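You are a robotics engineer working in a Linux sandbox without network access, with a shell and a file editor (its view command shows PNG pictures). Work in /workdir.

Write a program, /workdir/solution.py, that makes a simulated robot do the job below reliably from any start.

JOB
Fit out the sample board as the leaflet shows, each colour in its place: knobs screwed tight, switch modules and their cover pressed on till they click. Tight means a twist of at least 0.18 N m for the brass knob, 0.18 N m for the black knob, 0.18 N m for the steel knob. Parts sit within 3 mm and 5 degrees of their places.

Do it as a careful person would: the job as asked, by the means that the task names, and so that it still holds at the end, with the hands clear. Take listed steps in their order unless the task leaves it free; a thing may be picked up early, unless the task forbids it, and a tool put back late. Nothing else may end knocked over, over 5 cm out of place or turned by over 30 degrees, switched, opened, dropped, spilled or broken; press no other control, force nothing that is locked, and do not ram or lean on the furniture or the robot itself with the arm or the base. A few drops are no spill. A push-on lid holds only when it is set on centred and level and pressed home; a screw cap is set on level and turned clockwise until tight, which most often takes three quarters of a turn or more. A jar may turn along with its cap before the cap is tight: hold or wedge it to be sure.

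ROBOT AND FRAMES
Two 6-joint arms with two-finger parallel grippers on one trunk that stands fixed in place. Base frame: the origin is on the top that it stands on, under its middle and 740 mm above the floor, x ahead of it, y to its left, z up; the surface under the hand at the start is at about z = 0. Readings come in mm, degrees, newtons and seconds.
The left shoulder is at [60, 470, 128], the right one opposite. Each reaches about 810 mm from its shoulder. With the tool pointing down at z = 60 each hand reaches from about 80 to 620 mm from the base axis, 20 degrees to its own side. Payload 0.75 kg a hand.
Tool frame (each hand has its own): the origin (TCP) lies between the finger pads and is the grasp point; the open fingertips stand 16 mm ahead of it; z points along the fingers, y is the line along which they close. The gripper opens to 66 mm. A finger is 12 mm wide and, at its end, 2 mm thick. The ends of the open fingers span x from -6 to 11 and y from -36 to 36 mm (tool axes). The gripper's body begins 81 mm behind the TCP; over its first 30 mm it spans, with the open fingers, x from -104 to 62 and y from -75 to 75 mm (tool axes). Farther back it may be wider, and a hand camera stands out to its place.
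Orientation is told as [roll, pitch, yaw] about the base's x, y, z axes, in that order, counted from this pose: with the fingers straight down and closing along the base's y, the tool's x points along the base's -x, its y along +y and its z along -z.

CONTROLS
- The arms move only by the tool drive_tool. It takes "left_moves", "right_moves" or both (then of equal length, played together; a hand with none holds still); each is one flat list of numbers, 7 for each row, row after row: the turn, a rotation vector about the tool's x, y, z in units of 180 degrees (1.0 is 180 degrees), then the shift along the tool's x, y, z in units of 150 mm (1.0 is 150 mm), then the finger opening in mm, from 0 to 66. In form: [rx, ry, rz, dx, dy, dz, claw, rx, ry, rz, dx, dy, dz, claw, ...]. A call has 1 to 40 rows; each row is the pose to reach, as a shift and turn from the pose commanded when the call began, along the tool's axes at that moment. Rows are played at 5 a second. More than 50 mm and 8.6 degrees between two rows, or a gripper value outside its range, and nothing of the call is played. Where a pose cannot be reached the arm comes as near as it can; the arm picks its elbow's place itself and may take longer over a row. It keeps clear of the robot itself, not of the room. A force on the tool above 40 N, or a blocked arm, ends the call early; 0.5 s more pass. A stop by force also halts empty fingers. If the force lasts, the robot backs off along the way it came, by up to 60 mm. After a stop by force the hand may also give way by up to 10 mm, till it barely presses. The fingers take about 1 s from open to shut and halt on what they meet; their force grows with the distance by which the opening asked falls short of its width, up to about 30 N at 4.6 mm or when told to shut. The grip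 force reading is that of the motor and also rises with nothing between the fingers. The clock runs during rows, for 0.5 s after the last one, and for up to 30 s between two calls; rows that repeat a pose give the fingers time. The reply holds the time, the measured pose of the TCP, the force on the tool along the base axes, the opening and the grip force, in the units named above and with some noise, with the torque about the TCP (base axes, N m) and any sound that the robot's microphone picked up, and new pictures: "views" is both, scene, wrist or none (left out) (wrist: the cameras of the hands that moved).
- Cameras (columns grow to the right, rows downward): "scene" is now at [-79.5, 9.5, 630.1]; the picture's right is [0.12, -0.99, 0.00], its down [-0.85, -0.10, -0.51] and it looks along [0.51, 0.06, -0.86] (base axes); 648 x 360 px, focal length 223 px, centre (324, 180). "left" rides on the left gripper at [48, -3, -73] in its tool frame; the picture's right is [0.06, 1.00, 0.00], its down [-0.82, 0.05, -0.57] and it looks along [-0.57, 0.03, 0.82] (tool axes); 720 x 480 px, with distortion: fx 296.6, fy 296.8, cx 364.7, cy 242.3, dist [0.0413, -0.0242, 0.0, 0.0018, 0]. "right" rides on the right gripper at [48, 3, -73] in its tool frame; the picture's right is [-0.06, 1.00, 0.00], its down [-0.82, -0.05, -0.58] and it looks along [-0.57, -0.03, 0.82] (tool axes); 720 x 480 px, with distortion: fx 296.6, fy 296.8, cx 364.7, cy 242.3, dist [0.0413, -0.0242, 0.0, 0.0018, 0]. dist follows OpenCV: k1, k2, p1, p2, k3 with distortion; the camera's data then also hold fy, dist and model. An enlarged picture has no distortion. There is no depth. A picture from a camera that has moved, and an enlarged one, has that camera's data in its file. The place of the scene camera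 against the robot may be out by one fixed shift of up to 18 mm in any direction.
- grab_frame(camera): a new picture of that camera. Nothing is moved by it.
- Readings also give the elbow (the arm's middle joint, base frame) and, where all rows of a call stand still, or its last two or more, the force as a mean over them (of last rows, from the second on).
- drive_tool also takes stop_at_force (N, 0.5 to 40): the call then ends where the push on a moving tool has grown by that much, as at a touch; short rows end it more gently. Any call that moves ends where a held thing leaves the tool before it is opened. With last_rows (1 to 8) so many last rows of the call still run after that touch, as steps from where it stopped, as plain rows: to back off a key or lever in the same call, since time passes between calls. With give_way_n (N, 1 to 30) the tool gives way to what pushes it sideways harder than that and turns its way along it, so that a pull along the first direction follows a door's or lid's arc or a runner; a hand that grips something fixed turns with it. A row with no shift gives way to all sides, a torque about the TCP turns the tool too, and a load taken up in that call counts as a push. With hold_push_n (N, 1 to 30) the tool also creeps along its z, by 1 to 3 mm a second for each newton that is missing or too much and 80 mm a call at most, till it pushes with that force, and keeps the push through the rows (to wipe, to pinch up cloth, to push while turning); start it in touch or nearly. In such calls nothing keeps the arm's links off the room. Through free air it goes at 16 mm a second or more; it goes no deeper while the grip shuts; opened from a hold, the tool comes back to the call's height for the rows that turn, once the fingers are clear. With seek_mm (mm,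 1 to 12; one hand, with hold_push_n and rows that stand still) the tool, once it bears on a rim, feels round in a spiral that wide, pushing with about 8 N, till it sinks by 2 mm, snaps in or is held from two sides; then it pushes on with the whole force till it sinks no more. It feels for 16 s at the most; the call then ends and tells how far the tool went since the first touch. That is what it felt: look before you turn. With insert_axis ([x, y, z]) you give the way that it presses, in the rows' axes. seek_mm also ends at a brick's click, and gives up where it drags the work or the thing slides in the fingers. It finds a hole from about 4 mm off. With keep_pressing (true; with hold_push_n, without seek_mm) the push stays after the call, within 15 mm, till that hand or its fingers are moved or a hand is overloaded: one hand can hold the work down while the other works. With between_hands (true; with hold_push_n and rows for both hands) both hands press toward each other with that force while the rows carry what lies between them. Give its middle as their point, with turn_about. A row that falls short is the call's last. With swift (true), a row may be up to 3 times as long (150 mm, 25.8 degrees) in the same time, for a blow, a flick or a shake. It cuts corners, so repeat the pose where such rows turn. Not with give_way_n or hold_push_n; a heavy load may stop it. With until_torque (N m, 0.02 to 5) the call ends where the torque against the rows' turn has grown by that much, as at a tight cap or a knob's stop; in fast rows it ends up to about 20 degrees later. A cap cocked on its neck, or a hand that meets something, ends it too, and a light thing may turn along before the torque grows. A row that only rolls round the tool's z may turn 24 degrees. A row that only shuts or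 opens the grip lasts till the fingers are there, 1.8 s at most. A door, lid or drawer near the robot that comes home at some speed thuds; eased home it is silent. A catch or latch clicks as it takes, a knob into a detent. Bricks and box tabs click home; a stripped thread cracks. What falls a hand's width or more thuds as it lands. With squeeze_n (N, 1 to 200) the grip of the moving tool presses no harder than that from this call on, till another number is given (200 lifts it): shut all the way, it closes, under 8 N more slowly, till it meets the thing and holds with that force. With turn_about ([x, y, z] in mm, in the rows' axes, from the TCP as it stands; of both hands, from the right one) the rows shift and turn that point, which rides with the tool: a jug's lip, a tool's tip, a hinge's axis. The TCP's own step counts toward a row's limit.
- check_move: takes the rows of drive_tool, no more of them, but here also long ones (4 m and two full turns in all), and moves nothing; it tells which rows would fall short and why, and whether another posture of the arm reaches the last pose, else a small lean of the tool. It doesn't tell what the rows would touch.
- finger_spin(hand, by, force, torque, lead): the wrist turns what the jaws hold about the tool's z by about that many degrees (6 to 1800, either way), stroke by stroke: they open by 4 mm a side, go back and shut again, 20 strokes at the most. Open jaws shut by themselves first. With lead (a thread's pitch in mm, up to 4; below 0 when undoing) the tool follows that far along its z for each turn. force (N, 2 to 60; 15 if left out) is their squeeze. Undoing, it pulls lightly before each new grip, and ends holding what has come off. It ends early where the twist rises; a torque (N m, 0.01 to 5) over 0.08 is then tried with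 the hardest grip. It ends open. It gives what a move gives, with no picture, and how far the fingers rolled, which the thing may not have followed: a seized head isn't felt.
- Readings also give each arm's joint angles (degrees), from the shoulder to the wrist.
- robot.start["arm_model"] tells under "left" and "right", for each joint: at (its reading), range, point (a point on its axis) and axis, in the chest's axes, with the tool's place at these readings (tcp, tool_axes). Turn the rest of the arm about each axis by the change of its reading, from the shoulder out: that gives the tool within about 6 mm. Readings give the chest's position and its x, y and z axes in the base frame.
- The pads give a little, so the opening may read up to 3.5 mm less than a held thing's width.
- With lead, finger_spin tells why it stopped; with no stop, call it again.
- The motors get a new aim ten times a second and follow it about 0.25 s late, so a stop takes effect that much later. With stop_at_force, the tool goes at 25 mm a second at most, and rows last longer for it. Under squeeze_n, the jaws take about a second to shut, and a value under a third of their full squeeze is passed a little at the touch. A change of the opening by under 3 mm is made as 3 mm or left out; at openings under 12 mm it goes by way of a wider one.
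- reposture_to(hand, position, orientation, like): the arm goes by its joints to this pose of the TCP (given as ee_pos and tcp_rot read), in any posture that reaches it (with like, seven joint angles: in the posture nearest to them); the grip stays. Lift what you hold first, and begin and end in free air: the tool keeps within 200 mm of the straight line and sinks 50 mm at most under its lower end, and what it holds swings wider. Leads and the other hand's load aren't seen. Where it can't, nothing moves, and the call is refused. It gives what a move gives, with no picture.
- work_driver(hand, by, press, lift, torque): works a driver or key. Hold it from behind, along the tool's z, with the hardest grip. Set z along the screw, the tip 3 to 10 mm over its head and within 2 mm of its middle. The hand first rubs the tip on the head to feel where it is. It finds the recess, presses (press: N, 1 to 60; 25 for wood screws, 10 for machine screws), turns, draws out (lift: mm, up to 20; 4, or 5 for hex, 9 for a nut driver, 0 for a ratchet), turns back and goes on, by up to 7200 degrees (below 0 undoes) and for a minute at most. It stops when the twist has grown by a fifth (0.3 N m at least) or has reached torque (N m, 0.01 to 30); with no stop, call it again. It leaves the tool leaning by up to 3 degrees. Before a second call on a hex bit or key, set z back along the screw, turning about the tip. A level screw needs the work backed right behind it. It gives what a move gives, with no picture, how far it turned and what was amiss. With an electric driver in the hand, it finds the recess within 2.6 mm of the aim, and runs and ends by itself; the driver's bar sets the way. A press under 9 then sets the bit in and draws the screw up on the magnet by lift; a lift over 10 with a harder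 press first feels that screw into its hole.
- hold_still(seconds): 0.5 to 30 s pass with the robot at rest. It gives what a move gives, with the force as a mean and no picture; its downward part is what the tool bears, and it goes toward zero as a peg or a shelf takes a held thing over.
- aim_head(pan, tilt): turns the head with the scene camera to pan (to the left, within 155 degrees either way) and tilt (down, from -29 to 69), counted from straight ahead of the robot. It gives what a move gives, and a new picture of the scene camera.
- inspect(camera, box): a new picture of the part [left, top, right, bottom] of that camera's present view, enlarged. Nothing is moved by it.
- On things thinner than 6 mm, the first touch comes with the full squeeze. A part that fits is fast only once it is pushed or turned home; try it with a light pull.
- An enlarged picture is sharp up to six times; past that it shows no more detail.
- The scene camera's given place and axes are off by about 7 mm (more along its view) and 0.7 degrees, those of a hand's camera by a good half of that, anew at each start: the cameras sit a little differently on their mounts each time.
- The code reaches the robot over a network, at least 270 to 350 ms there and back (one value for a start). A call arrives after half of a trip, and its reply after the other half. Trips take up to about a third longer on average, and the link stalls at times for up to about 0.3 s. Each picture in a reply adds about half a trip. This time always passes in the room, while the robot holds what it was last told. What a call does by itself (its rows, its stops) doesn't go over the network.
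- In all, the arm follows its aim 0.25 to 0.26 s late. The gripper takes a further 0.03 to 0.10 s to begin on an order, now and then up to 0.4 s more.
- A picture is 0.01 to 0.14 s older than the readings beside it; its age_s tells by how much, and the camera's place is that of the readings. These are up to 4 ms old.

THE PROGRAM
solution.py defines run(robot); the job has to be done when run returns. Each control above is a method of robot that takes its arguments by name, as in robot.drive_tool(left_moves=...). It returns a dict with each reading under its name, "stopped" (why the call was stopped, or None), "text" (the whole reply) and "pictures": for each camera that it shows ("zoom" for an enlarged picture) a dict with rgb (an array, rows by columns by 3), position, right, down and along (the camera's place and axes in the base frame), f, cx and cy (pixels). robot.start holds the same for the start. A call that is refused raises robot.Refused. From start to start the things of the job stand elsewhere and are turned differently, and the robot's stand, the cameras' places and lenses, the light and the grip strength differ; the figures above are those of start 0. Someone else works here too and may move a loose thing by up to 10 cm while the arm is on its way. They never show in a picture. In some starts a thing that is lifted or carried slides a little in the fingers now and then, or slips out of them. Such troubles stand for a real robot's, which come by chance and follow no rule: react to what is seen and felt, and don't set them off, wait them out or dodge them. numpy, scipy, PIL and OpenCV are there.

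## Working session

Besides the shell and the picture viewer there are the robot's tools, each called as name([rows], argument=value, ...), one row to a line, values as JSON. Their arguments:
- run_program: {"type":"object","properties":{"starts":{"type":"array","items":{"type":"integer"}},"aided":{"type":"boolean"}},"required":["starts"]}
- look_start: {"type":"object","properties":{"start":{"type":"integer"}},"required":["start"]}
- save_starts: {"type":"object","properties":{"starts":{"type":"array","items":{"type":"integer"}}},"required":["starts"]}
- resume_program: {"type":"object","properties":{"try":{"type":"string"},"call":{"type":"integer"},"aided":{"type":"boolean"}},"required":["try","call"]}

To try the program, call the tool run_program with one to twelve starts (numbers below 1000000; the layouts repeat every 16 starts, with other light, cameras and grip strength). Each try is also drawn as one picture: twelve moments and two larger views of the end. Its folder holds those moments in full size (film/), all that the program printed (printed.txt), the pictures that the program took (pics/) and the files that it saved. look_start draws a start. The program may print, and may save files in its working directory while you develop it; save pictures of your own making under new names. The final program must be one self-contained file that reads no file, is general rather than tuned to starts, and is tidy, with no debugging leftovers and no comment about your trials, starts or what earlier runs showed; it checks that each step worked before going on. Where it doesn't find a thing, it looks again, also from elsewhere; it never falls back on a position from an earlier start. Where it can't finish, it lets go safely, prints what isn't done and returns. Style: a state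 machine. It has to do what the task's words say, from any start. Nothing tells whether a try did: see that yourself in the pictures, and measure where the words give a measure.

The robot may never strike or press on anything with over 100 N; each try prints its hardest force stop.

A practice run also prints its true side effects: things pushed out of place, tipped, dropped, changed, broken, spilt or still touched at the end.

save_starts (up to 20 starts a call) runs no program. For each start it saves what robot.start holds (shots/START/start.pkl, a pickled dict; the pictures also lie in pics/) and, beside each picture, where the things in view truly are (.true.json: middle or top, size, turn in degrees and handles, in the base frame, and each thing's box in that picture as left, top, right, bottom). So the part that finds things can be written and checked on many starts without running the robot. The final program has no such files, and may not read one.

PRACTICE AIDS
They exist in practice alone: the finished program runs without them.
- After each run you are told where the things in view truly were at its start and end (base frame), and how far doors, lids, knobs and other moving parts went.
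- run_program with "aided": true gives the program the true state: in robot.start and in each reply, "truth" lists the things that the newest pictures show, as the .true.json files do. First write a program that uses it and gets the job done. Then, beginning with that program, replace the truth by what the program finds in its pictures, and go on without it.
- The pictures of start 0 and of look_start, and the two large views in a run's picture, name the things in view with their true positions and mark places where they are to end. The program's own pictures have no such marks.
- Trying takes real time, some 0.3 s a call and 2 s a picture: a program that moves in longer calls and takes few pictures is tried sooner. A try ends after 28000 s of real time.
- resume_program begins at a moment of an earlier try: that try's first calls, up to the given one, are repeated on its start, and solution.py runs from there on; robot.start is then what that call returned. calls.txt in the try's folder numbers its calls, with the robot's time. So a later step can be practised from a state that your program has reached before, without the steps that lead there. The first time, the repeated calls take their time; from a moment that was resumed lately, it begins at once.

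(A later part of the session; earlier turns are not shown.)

run_program(starts=[116,117,118,119,120,121,122,123,124,125,130,131], aided=false)

```text
start 116: the program ran to its end; ended at 2085 s after 1101 calls; force stops 0; side effects: none; picture: runs/036_start116/film.png
truly, at the start (base frame, mm): marble sample middle [348.0, -282.0, 10.0], turned -9.0 degrees; granite sample middle [500.0, -295.0, 10.0], turned -111.0 degrees; limestone sample middle [356.0, -370.0, 10.0], turned 81.0 degrees; terrazzo sample middle [128.0, -229.0, 10.0], turned 102.0 degrees; blue door sample middle [131.0, 160.0, 9.0], turned 173.0 degrees; white door sample middle [393.0, 234.0, 9.0], turned -87.0 degrees; green door sample middle [362.0, 439.0, 9.0], turned -138.0 degrees; brass knob middle [534.0, 320.0, 13.0], turned -5.0 degrees; black knob middle [172.0, 268.0, 13.0], turned -110.0 degrees; steel knob middle [533.0, 276.0, 13.0], turned -2.0 degrees; switch module middle [412.0, -231.0, 14.0], turned 80.0 degrees; switch module middle [268.0, -335.0, 14.0], turned 6.0 degrees; switch cover middle [222.0, -495.0, 5.0], turned 147.0 degrees; sample board middle [310.0, -15.0, 23.0], turned -90.0 degrees; leaflet middle [587.0, 1.0, 133.0], turned -90.0 degrees
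truly, at the end (base frame, mm): marble sample middle [241.0, 111.0, 31.0], turned 0.0 degrees; granite sample middle [241.0, 25.0, 31.0], turned -90.0 degrees; limestone sample middle [241.0, -60.0, 31.0], turned 90.0 degrees; terrazzo sample middle [242.0, -144.0, 31.0], turned 90.0 degrees; blue door sample middle [347.0, 111.0, 30.0], turned -90.0 degrees; white door sample middle [347.0, 26.0, 30.0], turned -90.0 degrees; green door sample middle [348.0, -59.0, 30.0], turned -90.0 degrees; brass knob middle [327.0, 111.0, 52.0], turned -93.0 degrees; black knob middle [327.0, 26.0, 52.0], turned -121.0 degrees; steel knob middle [328.0, -59.0, 52.0], turned 5.0 degrees; switch module middle [366.0, -144.0, 32.0], turned 90.0 degrees; switch module middle [329.0, -144.0, 32.0], turned 90.0 degrees; switch cover middle [348.0, -144.0, 32.0], turned 91.0 degrees
The sample board is fitted out.

start 117: the program ran to its end; ended at 1929 s after 1028 calls; force stops 0; side effects: none; picture: runs/036_start117/film.png
truly, at the start (base frame, mm): marble sample middle [547.0, -396.0, 10.0], turned -73.0 degrees; granite sample middle [443.0, -214.0, 10.0], turned -103.0 degrees; limestone sample middle [118.0, -192.0, 10.0], turned 121.0 degrees; terrazzo sample middle [287.0, -231.0, 10.0], turned -75.0 degrees; blue door sample middle [142.0, 321.0, 9.0], turned -165.0 degrees; white door sample middle [421.0, 323.0, 9.0], turned -85.0 degrees; green door sample middle [270.0, 284.0, 9.0], turned -89.0 degrees; brass knob middle [519.0, 326.0, 13.0], turned -149.0 degrees; black knob middle [297.0, 382.0, 13.0], turned -115.0 degrees; steel knob middle [555.0, 413.0, 13.0], turned 105.0 degrees; switch module middle [343.0, -420.0, 14.0],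 turned 33.0 degrees; switch module middle [215.0, -295.0, 14.0], turned -156.0 degrees; switch cover middle [586.0, -243.0, 5.0], turned -158.0 degrees; sample board middle [360.0, 35.0, 23.0], turned -90.0 degrees; leaflet middle [624.0, 55.0, 133.0], turned -96.0 degrees
truly, at the end (base frame, mm): marble sample middle [290.0, 161.0, 31.0], turned -89.0 degrees; granite sample middle [292.0, 76.0, 31.0], turned 0.0 degrees; limestone sample middle [292.0, -10.0, 31.0], turned 91.0 degrees; terrazzo sample middle [293.0, -95.0, 31.0], turned -89.0 degrees; blue door sample middle [396.0, 162.0, 30.0], turned -90.0 degrees; white door sample middle [397.0, 77.0, 30.0], turned -89.0 degrees; green door sample middle [398.0, -8.0, 30.0], turned -89.0 degrees; brass knob middle [377.0, 161.0, 52.0], turned 143.0 degrees; black knob middle [378.0, 76.0, 52.0], turned -124.0 degrees; steel knob middle [379.0, -8.0, 52.0], turned -6.0 degrees; switch module middle [381.0, -93.0, 32.0], turned 91.0 degrees; switch module middle [418.0, -93.0, 32.0], turned -89.0 degrees; switch cover middle [400.0, -93.0, 32.0], turned -89.0 degrees
The sample board is fitted out.

start 118: the program ran to its end; ended at 2176 s after 1195 calls; force stops 0; side effects: none; picture: runs/036_start118/film.png
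truly, at the start (base frame, mm): marble sample middle [141.0, -145.0, 10.0], turned 8.0 degrees; granite sample middle [287.0, -210.0, 10.0], turned 6.0 degrees; limestone sample middle [602.0, -277.0, 10.0], turned 165.0 degrees; terrazzo sample middle [374.0, -329.0, 10.0], turned 92.0 degrees; blue door sample middle [376.0, 304.0, 9.0], turned 62.0 degrees; white door sample middle [566.0, 301.0, 9.0], turned 160.0 degrees; green door sample middle [58.0, 247.0, 9.0], turned 138.0 degrees; brass knob middle [369.0, 441.0, 13.0], turned 2.0 degrees; black knob middle [468.0, 333.0, 13.0], turned -94.0 degrees; steel knob middle [275.0, 372.0, 13.0], turned -147.0 degrees; switch module middle [547.0, -372.0, 14.0], turned -12.0 degrees; switch module middle [506.0, -316.0, 14.0], turned -178.0 degrees; switch cover middle [159.0, -251.0, 5.0], turned 113.0 degrees; sample board middle [360.0, 35.0, 23.0], turned -90.0 degrees; leaflet middle [610.0, 8.0, 133.0], turned -84.0 degrees
truly, at the end (base frame, mm): marble sample middle [292.0, 161.0, 31.0], turned 0.0 degrees; granite sample middle [292.0, 76.0, 31.0], turned 0.0 degrees; limestone sample middle [293.0, -9.0, 31.0], turned -90.0 degrees; terrazzo sample middle [293.0, -94.0, 31.0], turned 90.0 degrees; blue door sample middle [398.0, 162.0, 30.0], turned -90.0 degrees; white door sample middle [398.0, 77.0, 30.0], turned -90.0 degrees; green door sample middle [399.0, -8.0, 30.0], turned -90.0 degrees; brass knob middle [378.0, 161.0, 52.0], turned -5.0 degrees; black knob middle [378.0, 76.0, 52.0], turned -110.0 degrees; steel knob middle [379.0, -9.0, 52.0], turned -172.0 degrees; switch module middle [381.0, -94.0, 32.0], turned -89.0 degrees; switch module middle [418.0, -93.0, 32.0], turned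 -90.0 degrees; switch cover middle [399.0, -93.0, 32.0], turned 91.0 degrees
approach: the marble sample is not where it was
take: the fingers do not get down beside the limestone sample
bring: the right arm was stopped: stopped in row 7 (right hand): the held thing left the tool; the commanded pose is now the measured one
take: the left arm was stopped: stopped in row 5 (left hand): the held thing left the tool; the commanded pose is now the measured one
The sample board is fitted out.

start 119: the program ran to its end; ended at 2099 s after 1135 calls; force stops 1, the hardest at 40 N; side effects: none; picture: runs/036_start119/film.png
truly, at the start (base frame, mm): marble sample middle [216.0, -418.0, 10.0], turned 6.0 degrees; granite sample middle [376.0, -322.0, 10.0], turned -40.0 degrees; limestone sample middle [168.0, -80.0, 10.0], turned -165.0 degrees; terrazzo sample middle [190.0, -236.0, 10.0], turned 7.0 degrees; blue door sample middle [233.0, 244.0, 9.0], turned -170.0 degrees; white door sample middle [437.0, 210.0, 9.0], turned -163.0 degrees; green door sample middle [517.0, 378.0, 9.0], turned -67.0 degrees; brass knob middle [319.0, 287.0, 13.0], turned 69.0 degrees; black knob middle [537.0, 274.0, 13.0], turned -89.0 degrees; steel knob middle [252.0, 365.0, 13.0], turned -124.0 degrees; switch module middle [105.0, -322.0, 14.0], turned 142.0 degrees; switch module middle [344.0, -425.0, 14.0], turned -147.0 degrees; switch cover middle [524.0, -367.0, 5.0], turned 121.0 degrees; sample board middle [360.0, -65.0, 23.0], turned -90.0 degrees; leaflet middle [601.0, -63.0, 133.0], turned -92.0 degrees
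truly, at the end (base frame, mm): marble sample middle [290.0, 60.0, 31.0], turned 1.0 degrees; granite sample middle [291.0, -25.0, 31.0], turned 1.0 degrees; limestone sample middle [291.0, -111.0, 31.0], turned -179.0 degrees; terrazzo sample middle [293.0, -195.0, 31.0], turned 0.0 degrees; blue door sample middle [396.0, 61.0, 30.0], turned -89.0 degrees; white door sample middle [396.0, -24.0, 30.0], turned -89.0 degrees; green door sample middle [397.0, -109.0, 30.0], turned -89.0 degrees; brass knob middle [376.0, 61.0, 52.0], turned 63.0 degrees; black knob middle [377.0, -24.0, 52.0], turned 146.0 degrees; steel knob middle [378.0, -109.0, 52.0], turned -46.0 degrees; switch module middle [417.0, -194.0, 32.0], turned 91.0 degrees; switch module middle [380.0, -194.0, 32.0], turned -89.0 degrees; switch cover middle [399.0, -194.0, 32.0], turned -89.0 degrees
approach: the granite sample is not where it was
insert: the right arm was stopped: stopped in row 3 (right hand): the force on the tool passed its limit at 40 N (the readings are from after the stop); the commanded pose is now the measured one
The sample board is fitted out.

start 120: the program ran to its end; ended at 1842 s after 1006 calls; force stops 0; side effects: none; picture: runs/036_start120/film.png
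truly, at the start (base frame, mm): marble sample middle [582.0, -359.0, 10.0], turned -117.0 degrees; granite sample middle [168.0, -304.0, 10.0], turned 58.0 degrees; limestone sample middle [337.0, -261.0, 10.0], turned 42.0 degrees; terrazzo sample middle [365.0, -479.0, 10.0], turned 177.0 degrees; blue door sample middle [240.0, 246.0, 9.0], turned 56.0 degrees; white door sample middle [366.0, 284.0, 9.0], turned -86.0 degrees; green door sample middle [359.0, 444.0, 9.0], turned 175.0 degrees; brass knob middle [313.0, 352.0, 13.0], turned 51.0 degrees; black knob middle [466.0, 298.0, 13.0], turned -70.0 degrees; steel knob middle [186.0, 354.0, 13.0], turned -21.0 degrees; switch module middle [425.0, -238.0, 14.0], turned -22.0 degrees; switch module middle [459.0, -171.0, 14.0], turned 0.0 degrees; switch cover middle [230.0, -419.0, 5.0], turned -88.0 degrees; sample board middle [310.0, -15.0, 23.0], turned -90.0 degrees; leaflet middle [600.0, 2.0, 133.0], turned -90.0 degrees
truly, at the end (base frame, mm): marble sample middle [239.0, 112.0, 31.0], turned 1.0 degrees; granite sample middle [241.0, 26.0, 31.0], turned 91.0 degrees; limestone sample middle [243.0, -59.0, 31.0], turned 1.0 degrees; terrazzo sample middle [244.0, -143.0, 31.0], turned -179.0 degrees; blue door sample middle [346.0, 113.0, 30.0], turned -89.0 degrees; white door sample middle [347.0, 28.0, 30.0], turned -89.0 degrees; green door sample middle [348.0, -57.0, 30.0], turned -89.0 degrees; brass knob middle [326.0, 113.0, 52.0], turned 43.0 degrees; black knob middle [327.0, 28.0, 52.0], turned -96.0 degrees; steel knob middle [329.0, -57.0, 52.0], turned 96.0 degrees; switch module middle [368.0, -142.0, 32.0], turned -89.0 degrees; switch module middle [331.0, -142.0, 32.0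], turned 91.0 degrees; switch cover middle [350.0, -142.0, 32.0], turned -89.0 degrees
The sample board is fitted out.

start 121: the program ran to its end; ended at 1823 s after 979 calls; force stops 0; side effects: none; picture: runs/036_start121/film.png
truly, at the start (base frame, mm): marble sample middle [159.0, -28.0, 10.0], turned -58.0 degrees; granite sample middle [72.0, -285.0, 10.0], turned 40.0 degrees; limestone sample middle [486.0, -342.0, 10.0], turned 95.0 degrees; terrazzo sample middle [464.0, -492.0, 10.0], turned -28.0 degrees; blue door sample middle [302.0, 275.0, 9.0], turned 14.0 degrees; white door sample middle [520.0, 270.0, 9.0], turned 111.0 degrees; green door sample middle [482.0, 424.0, 9.0], turned 144.0 degrees; brass knob middle [395.0, 397.0, 13.0], turned -37.0 degrees; black knob middle [532.0, 184.0, 13.0], turned 166.0 degrees; steel knob middle [201.0, 58.0, 13.0], turned 89.0 degrees; switch module middle [224.0, -444.0, 14.0], turned -130.0 degrees; switch module middle [576.0, -357.0, 14.0], turned -51.0 degrees; switch cover middle [181.0, -293.0, 5.0], turned 168.0 degrees; sample board middle [360.0, -15.0, 23.0], turned -90.0 degrees; leaflet middle [636.0, -62.0, 133.0], turned -91.0 degrees
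truly, at the end (base frame, mm): marble sample middle [289.0, 111.0, 31.0], turned -89.0 degrees; granite sample middle [291.0, 26.0, 31.0], turned 1.0 degrees; limestone sample middle [292.0, -59.0, 31.0], turned -179.0 degrees; terrazzo sample middle [293.0, -144.0, 31.0], turned 1.0 degrees; blue door sample middle [395.0, 113.0, 30.0], turned -89.0 degrees; white door sample middle [396.0, 28.0, 30.0], turned -89.0 degrees; green door sample middle [398.0, -57.0, 30.0], turned -89.0 degrees; brass knob middle [375.0, 113.0, 52.0], turned -47.0 degrees; black knob middle [377.0, 28.0, 52.0], turned 113.0 degrees; steel knob middle [378.0, -57.0, 52.0], turned 171.0 degrees; switch module middle [381.0, -142.0, 32.0], turned -89.0 degrees; switch module middle [418.0, -142.0, 32.0], turned 91.0 degrees; switch cover middle [399.0, -142.0, 32.0], turned 91.0 degrees
approach: the far switch module is not where it was
The sample board is fitted out.

start 122: the program ran to its end; ended at 2069 s after 1074 calls; force stops 0; side effects: none; picture: runs/036_start122/film.png
truly, at the start (base frame, mm): marble sample middle [491.0, -464.0, 10.0], turned 14.0 degrees; granite sample middle [352.0, -334.0, 10.0], turned -143.0 degrees; limestone sample middle [134.0, -167.0, 10.0], turned -162.0 degrees; terrazzo sample middle [137.0, -278.0, 10.0], turned -73.0 degrees; blue door sample middle [417.0, 421.0, 9.0], turned 117.0 degrees; white door sample middle [377.0, 287.0, 9.0], turned 15.0 degrees; green door sample middle [79.0, 197.0, 9.0], turned -94.0 degrees; brass knob middle [231.0, 349.0, 13.0], turned -119.0 degrees; black knob middle [274.0, 245.0, 13.0], turned 149.0 degrees; steel knob middle [267.0, 472.0, 13.0], turned 90.0 degrees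; switch module middle [277.0, -318.0, 14.0], turned 73.0 degrees; switch module middle [257.0, -379.0, 14.0], turned -116.0 degrees; switch cover middle [467.0, -317.0, 5.0], turned -58.0 degrees; sample board middle [310.0, -15.0, 23.0], turned -90.0 degrees; leaflet middle [565.0, -19.0, 133.0], turned -96.0 degrees
truly, at the end (base frame, mm): marble sample middle [243.0, 110.0, 31.0], turned 0.0 degrees; granite sample middle [243.0, 24.0, 31.0], turned -180.0 degrees; limestone sample middle [243.0, -60.0, 31.0], turned -180.0 degrees; terrazzo sample middle [244.0, -145.0, 31.0], turned -180.0 degrees; blue door sample middle [349.0, 110.0, 30.0], turned -90.0 degrees; white door sample middle [349.0, 25.0, 30.0], turned -90.0 degrees; green door sample middle [349.0, -60.0, 30.0], turned -90.0 degrees; brass knob middle [329.0, 110.0, 52.0], turned -128.0 degrees; black knob middle [329.0, 25.0, 52.0], turned 135.0 degrees; steel knob middle [329.0, -60.0, 52.0], turned -160.0 degrees; switch module middle [368.0, -145.0, 32.0], turned 90.0 degrees; switch module middle [331.0, -145.0, 32.0], turned -90.0 degrees; switch cover middle [350.0, -145.0, 32.0], turned -90.0 degrees
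set_down: the right arm was stopped: stopped in row 7 (right hand): the held thing left the tool; the commanded pose is now the measured one
approach: the terrazzo sample is not where it was
The sample board is fitted out.

start 123: the program ran to its end; ended at 2106 s after 1125 calls; force stops 0; side effects: none; picture: runs/036_start123/film.png
truly, at the start (base frame, mm): marble sample middle [357.0, -321.0, 10.0], turned -17.0 degrees; granite sample middle [82.0, -307.0, 10.0], turned 155.0 degrees; limestone sample middle [268.0, -441.0, 10.0], turned 119.0 degrees; terrazzo sample middle [183.0, -268.0, 10.0], turned -73.0 degrees; blue door sample middle [215.0, 301.0, 9.0], turned -155.0 degrees; white door sample middle [376.0, 236.0, 9.0], turned -109.0 degrees; green door sample middle [134.0, 139.0, 9.0], turned -141.0 degrees; brass knob middle [280.0, 389.0, 13.0], turned 177.0 degrees; black knob middle [237.0, 173.0, 13.0], turned 78.0 degrees; steel knob middle [510.0, 274.0, 13.0], turned -160.0 degrees; switch module middle [256.0, -338.0, 14.0], turned 174.0 degrees; switch module middle [540.0, -408.0, 14.0], turned -50.0 degrees; switch cover middle [648.0, -450.0, 5.0], turned -81.0 degrees; sample board middle [360.0, -65.0, 23.0], turned -90.0 degrees; leaflet middle [632.0, -88.0, 133.0], turned -95.0 degrees
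truly, at the end (base frame, mm): marble sample middle [290.0, 61.0, 31.0], turned 1.0 degrees; granite sample middle [291.0, -25.0, 31.0], turned 91.0 degrees; limestone sample middle [292.0, -110.0, 31.0], turned 91.0 degrees; terrazzo sample middle [293.0, -194.0, 31.0], turned -89.0 degrees; blue door sample middle [395.0, 62.0, 30.0], turned -89.0 degrees; white door sample middle [397.0, -23.0, 30.0], turned -89.0 degrees; green door sample middle [398.0, -108.0, 30.0], turned -89.0 degrees; brass knob middle [376.0, 62.0, 52.0], turned 166.0 degrees; black knob middle [377.0, -23.0, 52.0], turned 131.0 degrees; steel knob middle [378.0, -108.0, 52.0], turned -82.0 degrees; switch module middle [418.0, -193.0, 32.0], turned 91.0 degrees; switch module middle [381.0, -193.0, 32.0], turned 90.0 degrees; switch cover middle [399.0, -193.0, 32.0], turned -89.0 degrees
set_down: the left arm was stopped: stopped in row 1 (left hand): the held thing left the tool; the commanded pose is now the measured one
take: the right arm was stopped: stopped in row 5 (right hand): the held thing left the tool; the commanded pose is now the measured one
The sample board is fitted out.

start 124: the program ran to its end; ended at 1905 s after 1001 calls; force stops 0; side effects: none; picture: runs/036_start124/film.png
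truly, at the start (base frame, mm): marble sample middle [470.0, -456.0, 10.0], turned -66.0 degrees; granite sample middle [474.0, -368.0, 10.0], turned 89.0 degrees; limestone sample middle [285.0, -376.0, 10.0], turned -106.0 degrees; terrazzo sample middle [315.0, -230.0, 10.0], turned -98.0 degrees; blue door sample middle [394.0, 288.0, 9.0], turned 69.0 degrees; white door sample middle [433.0, 446.0, 9.0], turned 174.0 degrees; green door sample middle [133.0, 75.0, 9.0], turned -20.0 degrees; brass knob middle [163.0, 347.0, 13.0], turned -99.0 degrees; black knob middle [279.0, 387.0, 13.0], turned -15.0 degrees; steel knob middle [597.0, 361.0, 13.0], turned -58.0 degrees; switch module middle [187.0, -102.0, 14.0], turned -68.0 degrees; switch module middle [655.0, -276.0, 14.0], turned -163.0 degrees; switch cover middle [433.0, -239.0, 5.0], turned -170.0 degrees; sample board middle [360.0, 35.0, 23.0], turned -90.0 degrees; leaflet middle [633.0, 1.0, 133.0], turned -85.0 degrees
truly, at the end (base frame, mm): marble sample middle [290.0, 161.0, 31.0], turned -89.0 degrees; granite sample middle [291.0, 76.0, 31.0], turned 91.0 degrees; limestone sample middle [292.0, -9.0, 31.0], turned -89.0 degrees; terrazzo sample middle [293.0, -94.0, 31.0], turned -89.0 degrees; blue door sample middle [396.0, 163.0, 30.0], turned -89.0 degrees; white door sample middle [397.0, 78.0, 30.0], turned -89.0 degrees; green door sample middle [398.0, -7.0, 30.0], turned -89.0 degrees; brass knob middle [376.0, 162.0, 52.0], turned -87.0 degrees; black knob middle [377.0, 77.0, 52.0], turned -31.0 degrees; steel knob middle [378.0, -8.0, 52.0], turned -65.0 degrees; switch module middle [381.0, -93.0, 32.0], turned -89.0 degrees; switch module middle [418.0, -92.0,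 32.0], turned -89.0 degrees; switch cover middle [399.0, -93.0, 32.0], turned -89.0 degrees
The sample board is fitted out.

start 125: the program ran to its end; ended at 1971 s after 1062 calls; force stops 0; side effects: none; picture: runs/036_start125/film.png
truly, at the start (base frame, mm): marble sample middle [421.0, -341.0, 10.0], turned 91.0 degrees; granite sample middle [155.0, -23.0, 10.0], turned 96.0 degrees; limestone sample middle [445.0, -423.0, 10.0], turned -70.0 degrees; terrazzo sample middle [134.0, -123.0, 10.0], turned -168.0 degrees; blue door sample middle [217.0, 382.0, 9.0], turned -75.0 degrees; white door sample middle [421.0, 315.0, 9.0], turned -21.0 degrees; green door sample middle [303.0, 278.0, 9.0], turned -103.0 degrees; brass knob middle [353.0, 434.0, 13.0], turned -121.0 degrees; black knob middle [540.0, 273.0, 13.0], turned -109.0 degrees; steel knob middle [649.0, 275.0, 13.0], turned 6.0 degrees; switch module middle [200.0, -103.0, 14.0], turned -20.0 degrees; switch module middle [210.0, -220.0, 14.0], turned 69.0 degrees; switch cover middle [402.0, -228.0, 5.0], turned -52.0 degrees; sample board middle [360.0, 35.0, 23.0], turned -90.0 degrees; leaflet middle [622.0, -28.0, 133.0], turned -84.0 degrees
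truly, at the end (base frame, mm): marble sample middle [286.0, 165.0, 31.0], turned 91.0 degrees; granite sample middle [288.0, 80.0, 31.0], turned 91.0 degrees; limestone sample middle [290.0, -5.0, 31.0], turned -88.0 degrees; terrazzo sample middle [292.0, -90.0, 31.0], turned -178.0 degrees; blue door sample middle [392.0, 168.0, 30.0], turned -89.0 degrees; white door sample middle [394.0, 83.0, 30.0], turned -89.0 degrees; green door sample middle [396.0, -3.0, 30.0], turned -88.0 degrees; brass knob middle [372.0, 167.0, 52.0], turned -128.0 degrees; black knob middle [374.0, 82.0, 52.0], turned 139.0 degrees; steel knob middle [376.0, -3.0, 52.0], turned -96.0 degrees; switch module middle [416.0, -87.0, 32.0], turned -89.0 degrees; switch module middle [379.0, -88.0, 32.0], turned 91.0 degrees; switch cover middle [398.0, -87.0, 32.0], turned -89.0 degrees
The sample board is fitted out.

start 130: the program ran to its end; ended at 1899 s after 1013 calls; force stops 0; side effects: none; picture: runs/036_start130/film.png
truly, at the start (base frame, mm): marble sample middle [352.0, -368.0, 10.0], turned 107.0 degrees; granite sample middle [42.0, -97.0, 10.0], turned 146.0 degrees; limestone sample middle [54.0, -185.0, 10.0], turned 32.0 degrees; terrazzo sample middle [259.0, -484.0, 10.0], turned 23.0 degrees; blue door sample middle [83.0, 296.0, 9.0], turned 5.0 degrees; white door sample middle [325.0, 196.0, 9.0], turned -96.0 degrees; green door sample middle [211.0, 392.0, 9.0], turned -82.0 degrees; brass knob middle [425.0, 242.0, 13.0], turned 164.0 degrees; black knob middle [105.0, 196.0, 13.0], turned -109.0 degrees; steel knob middle [420.0, 99.0, 13.0], turned 176.0 degrees; switch module middle [412.0, -172.0, 14.0], turned -105.0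 degrees; switch module middle [517.0, -477.0, 14.0], turned -130.0 degrees; switch cover middle [460.0, -360.0, 5.0], turned 87.0 degrees; sample board middle [260.0, -65.0, 23.0], turned -90.0 degrees; leaflet middle [554.0, -65.0, 133.0], turned -90.0 degrees
truly, at the end (base frame, mm): marble sample middle [189.0, 63.0, 31.0], turned 91.0 degrees; granite sample middle [190.0, -23.0, 31.0], turned -179.0 degrees; limestone sample middle [191.0, -107.0, 31.0], turned 1.0 degrees; terrazzo sample middle [194.0, -192.0, 31.0], turned 1.0 degrees; blue door sample middle [294.0, 65.0, 30.0], turned -89.0 degrees; white door sample middle [296.0, -20.0, 30.0], turned -89.0 degrees; green door sample middle [298.0, -105.0, 30.0], turned -89.0 degrees; brass knob middle [274.0, 65.0, 52.0], turned 138.0 degrees; black knob middle [276.0, -20.0, 52.0], turned -142.0 degrees; steel knob middle [278.0, -105.0, 52.0], turned -149.0 degrees; switch module middle [281.0, -190.0, 32.0], turned 91.0 degrees; switch module middle [318.0, -190.0, 32.0], turned -89.0 degrees; switch cover middle [300.0, -190.0, 32.0], turned 91.0 degrees
The sample board is fitted out.

start 131: the program ran to its end; ended at 2059 s after 1051 calls; force stops 0; side effects: none; picture: runs/036_start131/film.png
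truly, at the start (base frame, mm): marble sample middle [460.0, -344.0, 10.0], turned 71.0 degrees; granite sample middle [235.0, -469.0, 10.0], turned -176.0 degrees; limestone sample middle [122.0, -330.0, 10.0], turned -174.0 degrees; terrazzo sample middle [322.0, -429.0, 10.0], turned 47.0 degrees; blue door sample middle [50.0, 146.0, 9.0], turned 24.0 degrees; white door sample middle [437.0, 244.0, 9.0], turned -90.0 degrees; green door sample middle [374.0, 375.0, 9.0], turned -48.0 degrees; brass knob middle [215.0, 274.0, 13.0], turned -17.0 degrees; black knob middle [159.0, 215.0, 13.0], turned -48.0 degrees; steel knob middle [414.0, 141.0, 13.0], turned -86.0 degrees; switch module middle [296.0, -357.0, 14.0], turned 72.0 degrees; switch module middle [39.0, -228.0, 14.0], turned -30.0 degrees; switch cover middle [416.0, -148.0, 5.0], turned -179.0 degrees; sample board middle [260.0, -65.0, 23.0], turned -90.0 degrees; leaflet middle [554.0, -65.0, 133.0], turned -90.0 degrees
truly, at the end (base frame, mm): marble sample middle [192.0, 61.0, 31.0], turned -180.0 degrees; granite sample middle [193.0, -24.0, 31.0], turned -180.0 degrees; limestone sample middle [194.0, -109.0, 31.0], turned 90.0 degrees; terrazzo sample middle [193.0, -194.0, 31.0], turned 90.0 degrees; blue door sample middle [298.0, 62.0, 30.0], turned -90.0 degrees; white door sample middle [298.0, -23.0, 30.0], turned -90.0 degrees; green door sample middle [299.0, -109.0, 30.0], turned -89.0 degrees; brass knob middle [278.0, 61.0, 52.0], turned -25.0 degrees; black knob middle [279.0, -24.0, 52.0], turned -91.0 degrees; steel knob middle [279.0, -109.0, 52.0], turned 125.0 degrees; switch module middle [318.0, -193.0, 32.0], turned 90.0 degrees; switch module middle [281.0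, -194.0, 32.0], turned -89.0 degrees; switch cover middle [300.0, -194.0, 32.0], turned 91.0 degrees
bring: the right arm was stopped: stopped in row 12 (right hand): the held thing left the tool; the commanded pose is now the measured one
bring: the right arm was stopped: stopped in row 7 (right hand): the held thing left the tool; the commanded pose is now the measured one
set_down: a pose is out of the left hand's reach
The sample board is fitted out.
```

```bash
cd /workdir && md5sum solution.py runs/036_start*/solution.py | cut -c1-32 | sort | uniq -c && grep -n "open(\|dbg\|pickle\|truth" solution.py; python3 - <<'P'
import numpy as np, glob
from PIL import Image, ImageDraw
E={116:"241,111 241,25 241,-60 242,-144 347,111 347,26 348,-59 327,111 327,26 328,-59 366,-144 329,-144 348,-144",
117:"290,161 292,76 292,-10 293,-95 396,162 397,77 398,-8 377,161 378,76 379,-8 418,-93 381,-93 400,-93",
118:"292,161 292,76 293,-9 293,-94 398,162 398,77 399,-8 378,161 378,76 379,-9 418,-93 381,-94 399,-93",
119:"290,60 291,-25 291,-111 293,-195 396,61 396,-24 397,-109 376,61 377,-24 378,-109 417,-194 380,-194 399,-194",
120:"239,112 241,26 243,-59 244,-143 346,113 347,28 348,-57 326,113 327,28 329,-57 368,-142 331,-142 350,-142",
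121:"289,111 291,26 292,-59 293,-144 395,113 396,28 398,-57 375,113 377,28 378,-57 418,-142 381,-142 399,-142",
122:"243,110 243,24 243,-60 244,-145 349,110 349,25 349,-60 329,110 329,25 329,-60 368,-145 331,-145 350,-145",
123:"290,61 291,-25 292,-110 293,-194 395,62 397,-23 398,-108 376,62 377,-23 378,-108 418,-193 381,-193 399,-193",
124:"290,161 291,76 292,-9 293,-94 396,163 397,78 398,-7 376,162 377,77 378,-8 418,-92 381,-93 399,-93",
125:"286,165 288,80 290,-5 292,-90 392,168 394,83 396,-3 372,167 374,82 376,-3 416,-87 379,-88 398,-87",
130:"189,63 190,-23 191,-107 194,-192 294,65 296,-20 298,-105 274,65 276,-20 278,-105 318,-190 281,-190 300,-190",
131:"192,61 193,-24 194,-109 193,-194 298,62 298,-23 299,-109 278,61 279,-24 279,-109 318,-193 281,-194 300,-194"}
c=[125,40,-45,-130]
N=np.array([(-66,y) for y in c]+[(40,y) for y in c[:3]]+[(20,y) for y in c[:3]]+[(58.5,-130),(21.5,-130),(40,-130)],float)
n=N[:,0]+1j*N[:,1]
for s,t in E.items():
    p=np.array([complex(*map(float,q.split(','))) for q in t.split()])
    r=np.vdot(n-n.mean(),p-p.mean()); r/=abs(r); o=p.mean()-r*n.mean()
    sh=complex((o.real-10+25)%50-25,(o.imag-35+25)%50-25)
    print(s,'worst part %.1f mm'%abs(p-o-r*n).max(),'board moved %.1f mm %.1f deg'%(abs(sh),np.degrees(np.angle(r))))
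W=Image.new('RGB',(4*420,3*260))
for i,s in enumerate(E):
    f=sorted(glob.glob(f'runs/036_start{s}/film/*.png'))[-1]; im=Image.open(f).convert('RGB'); w,h=im.size
    im=im.crop((int(w*.26),int(h*.2),int(w*.74),int(h*.735))).resize((420,260),Image.LANCZOS); ImageDraw.Draw(im).text((4,4),str(s),fill='red')
    W.paste(im,(i%4*420,i//4*260))
W.save('/tmp/m.png')
P
```

```text
     13 7dc85feede290de6e12384ca19a4ce24
116 worst part 0.8 mm board moved 2.8 mm 0.2 deg
117 worst part 0.8 mm board moved 2.5 mm 0.7 deg
118 worst part 0.6 mm board moved 2.0 mm 0.3 deg
119 worst part 1.1 mm board moved 2.9 mm 0.6 deg
120 worst part 0.9 mm board moved 3.4 mm 0.9 deg
121 worst part 0.6 mm board moved 3.7 mm 1.0 deg
122 worst part 0.7 mm board moved 0.8 mm 0.2 deg
123 worst part 0.7 mm board moved 3.0 mm 0.8 deg
124 worst part 0.6 mm board moved 3.2 mm 0.8 deg
125 worst part 0.6 mm board moved 8.4 mm 1.3 deg
130 worst part 0.9 mm board moved 5.3 mm 1.2 deg
131 worst part 0.9 mm board moved 1.7 mm 0.3 deg
```

View /tmp/m.png

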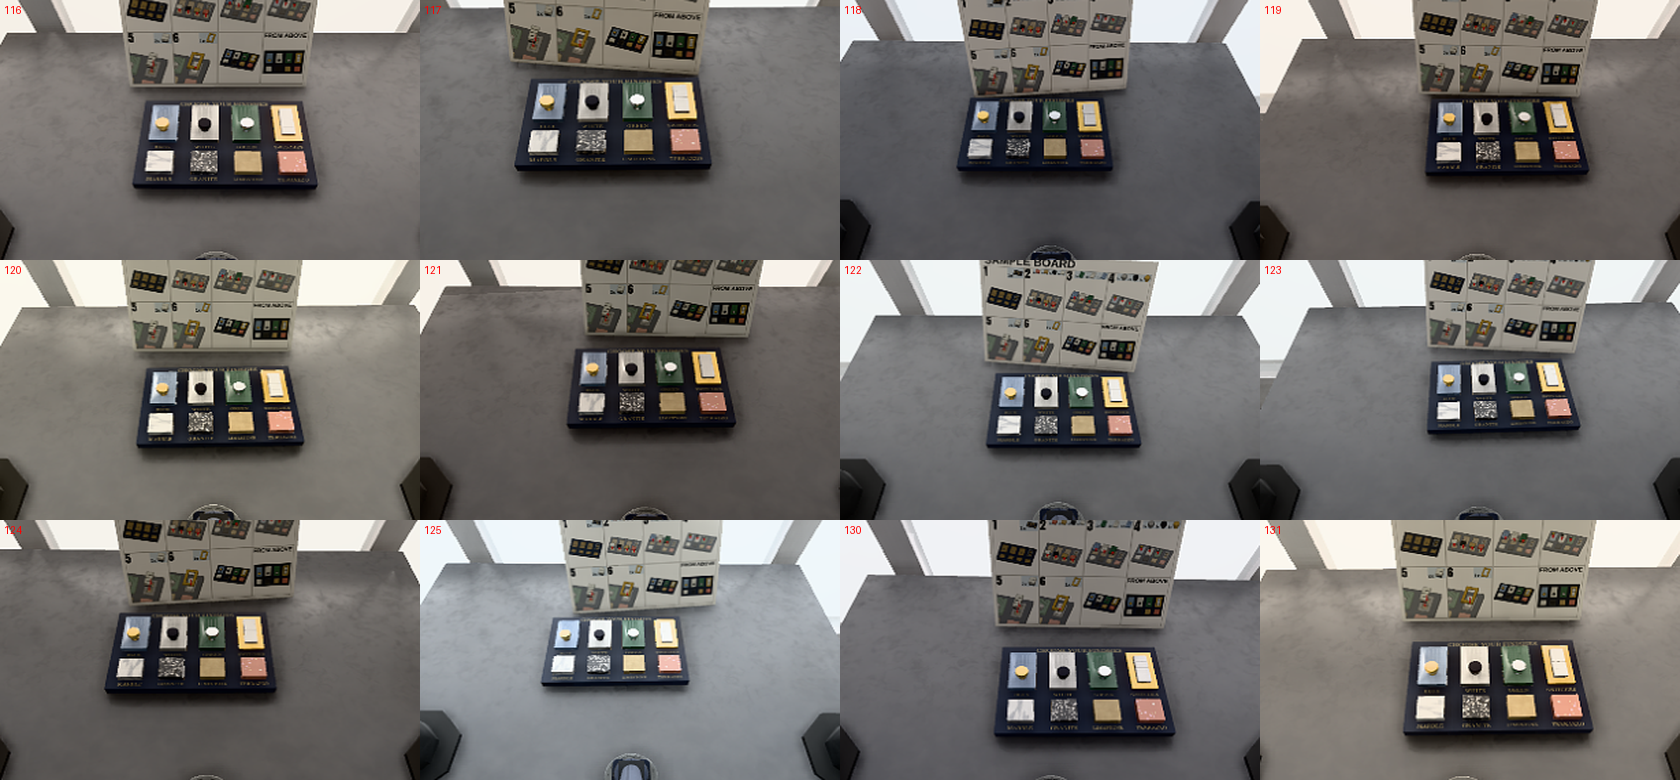

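```bash
cd /workdir && md5sum solution.py old/solution_036.py && python3 -c "import ast;ast.parse(open('solution.py').read());print('parses')" && wc -l solution.py && echo '--- file access / debug / truth:' && (grep -nE "open\(|pickle|imread|imwrite|np\.load|np\.save|dbg|truth" solution.py || echo none)
```

```text
7dc85feede290de6e12384ca19a4ce24  solution.py
7dc85feede290de6e12384ca19a4ce24  old/solution_036.py
parses
2475 solution.py
--- file access / debug / truth:
none
```

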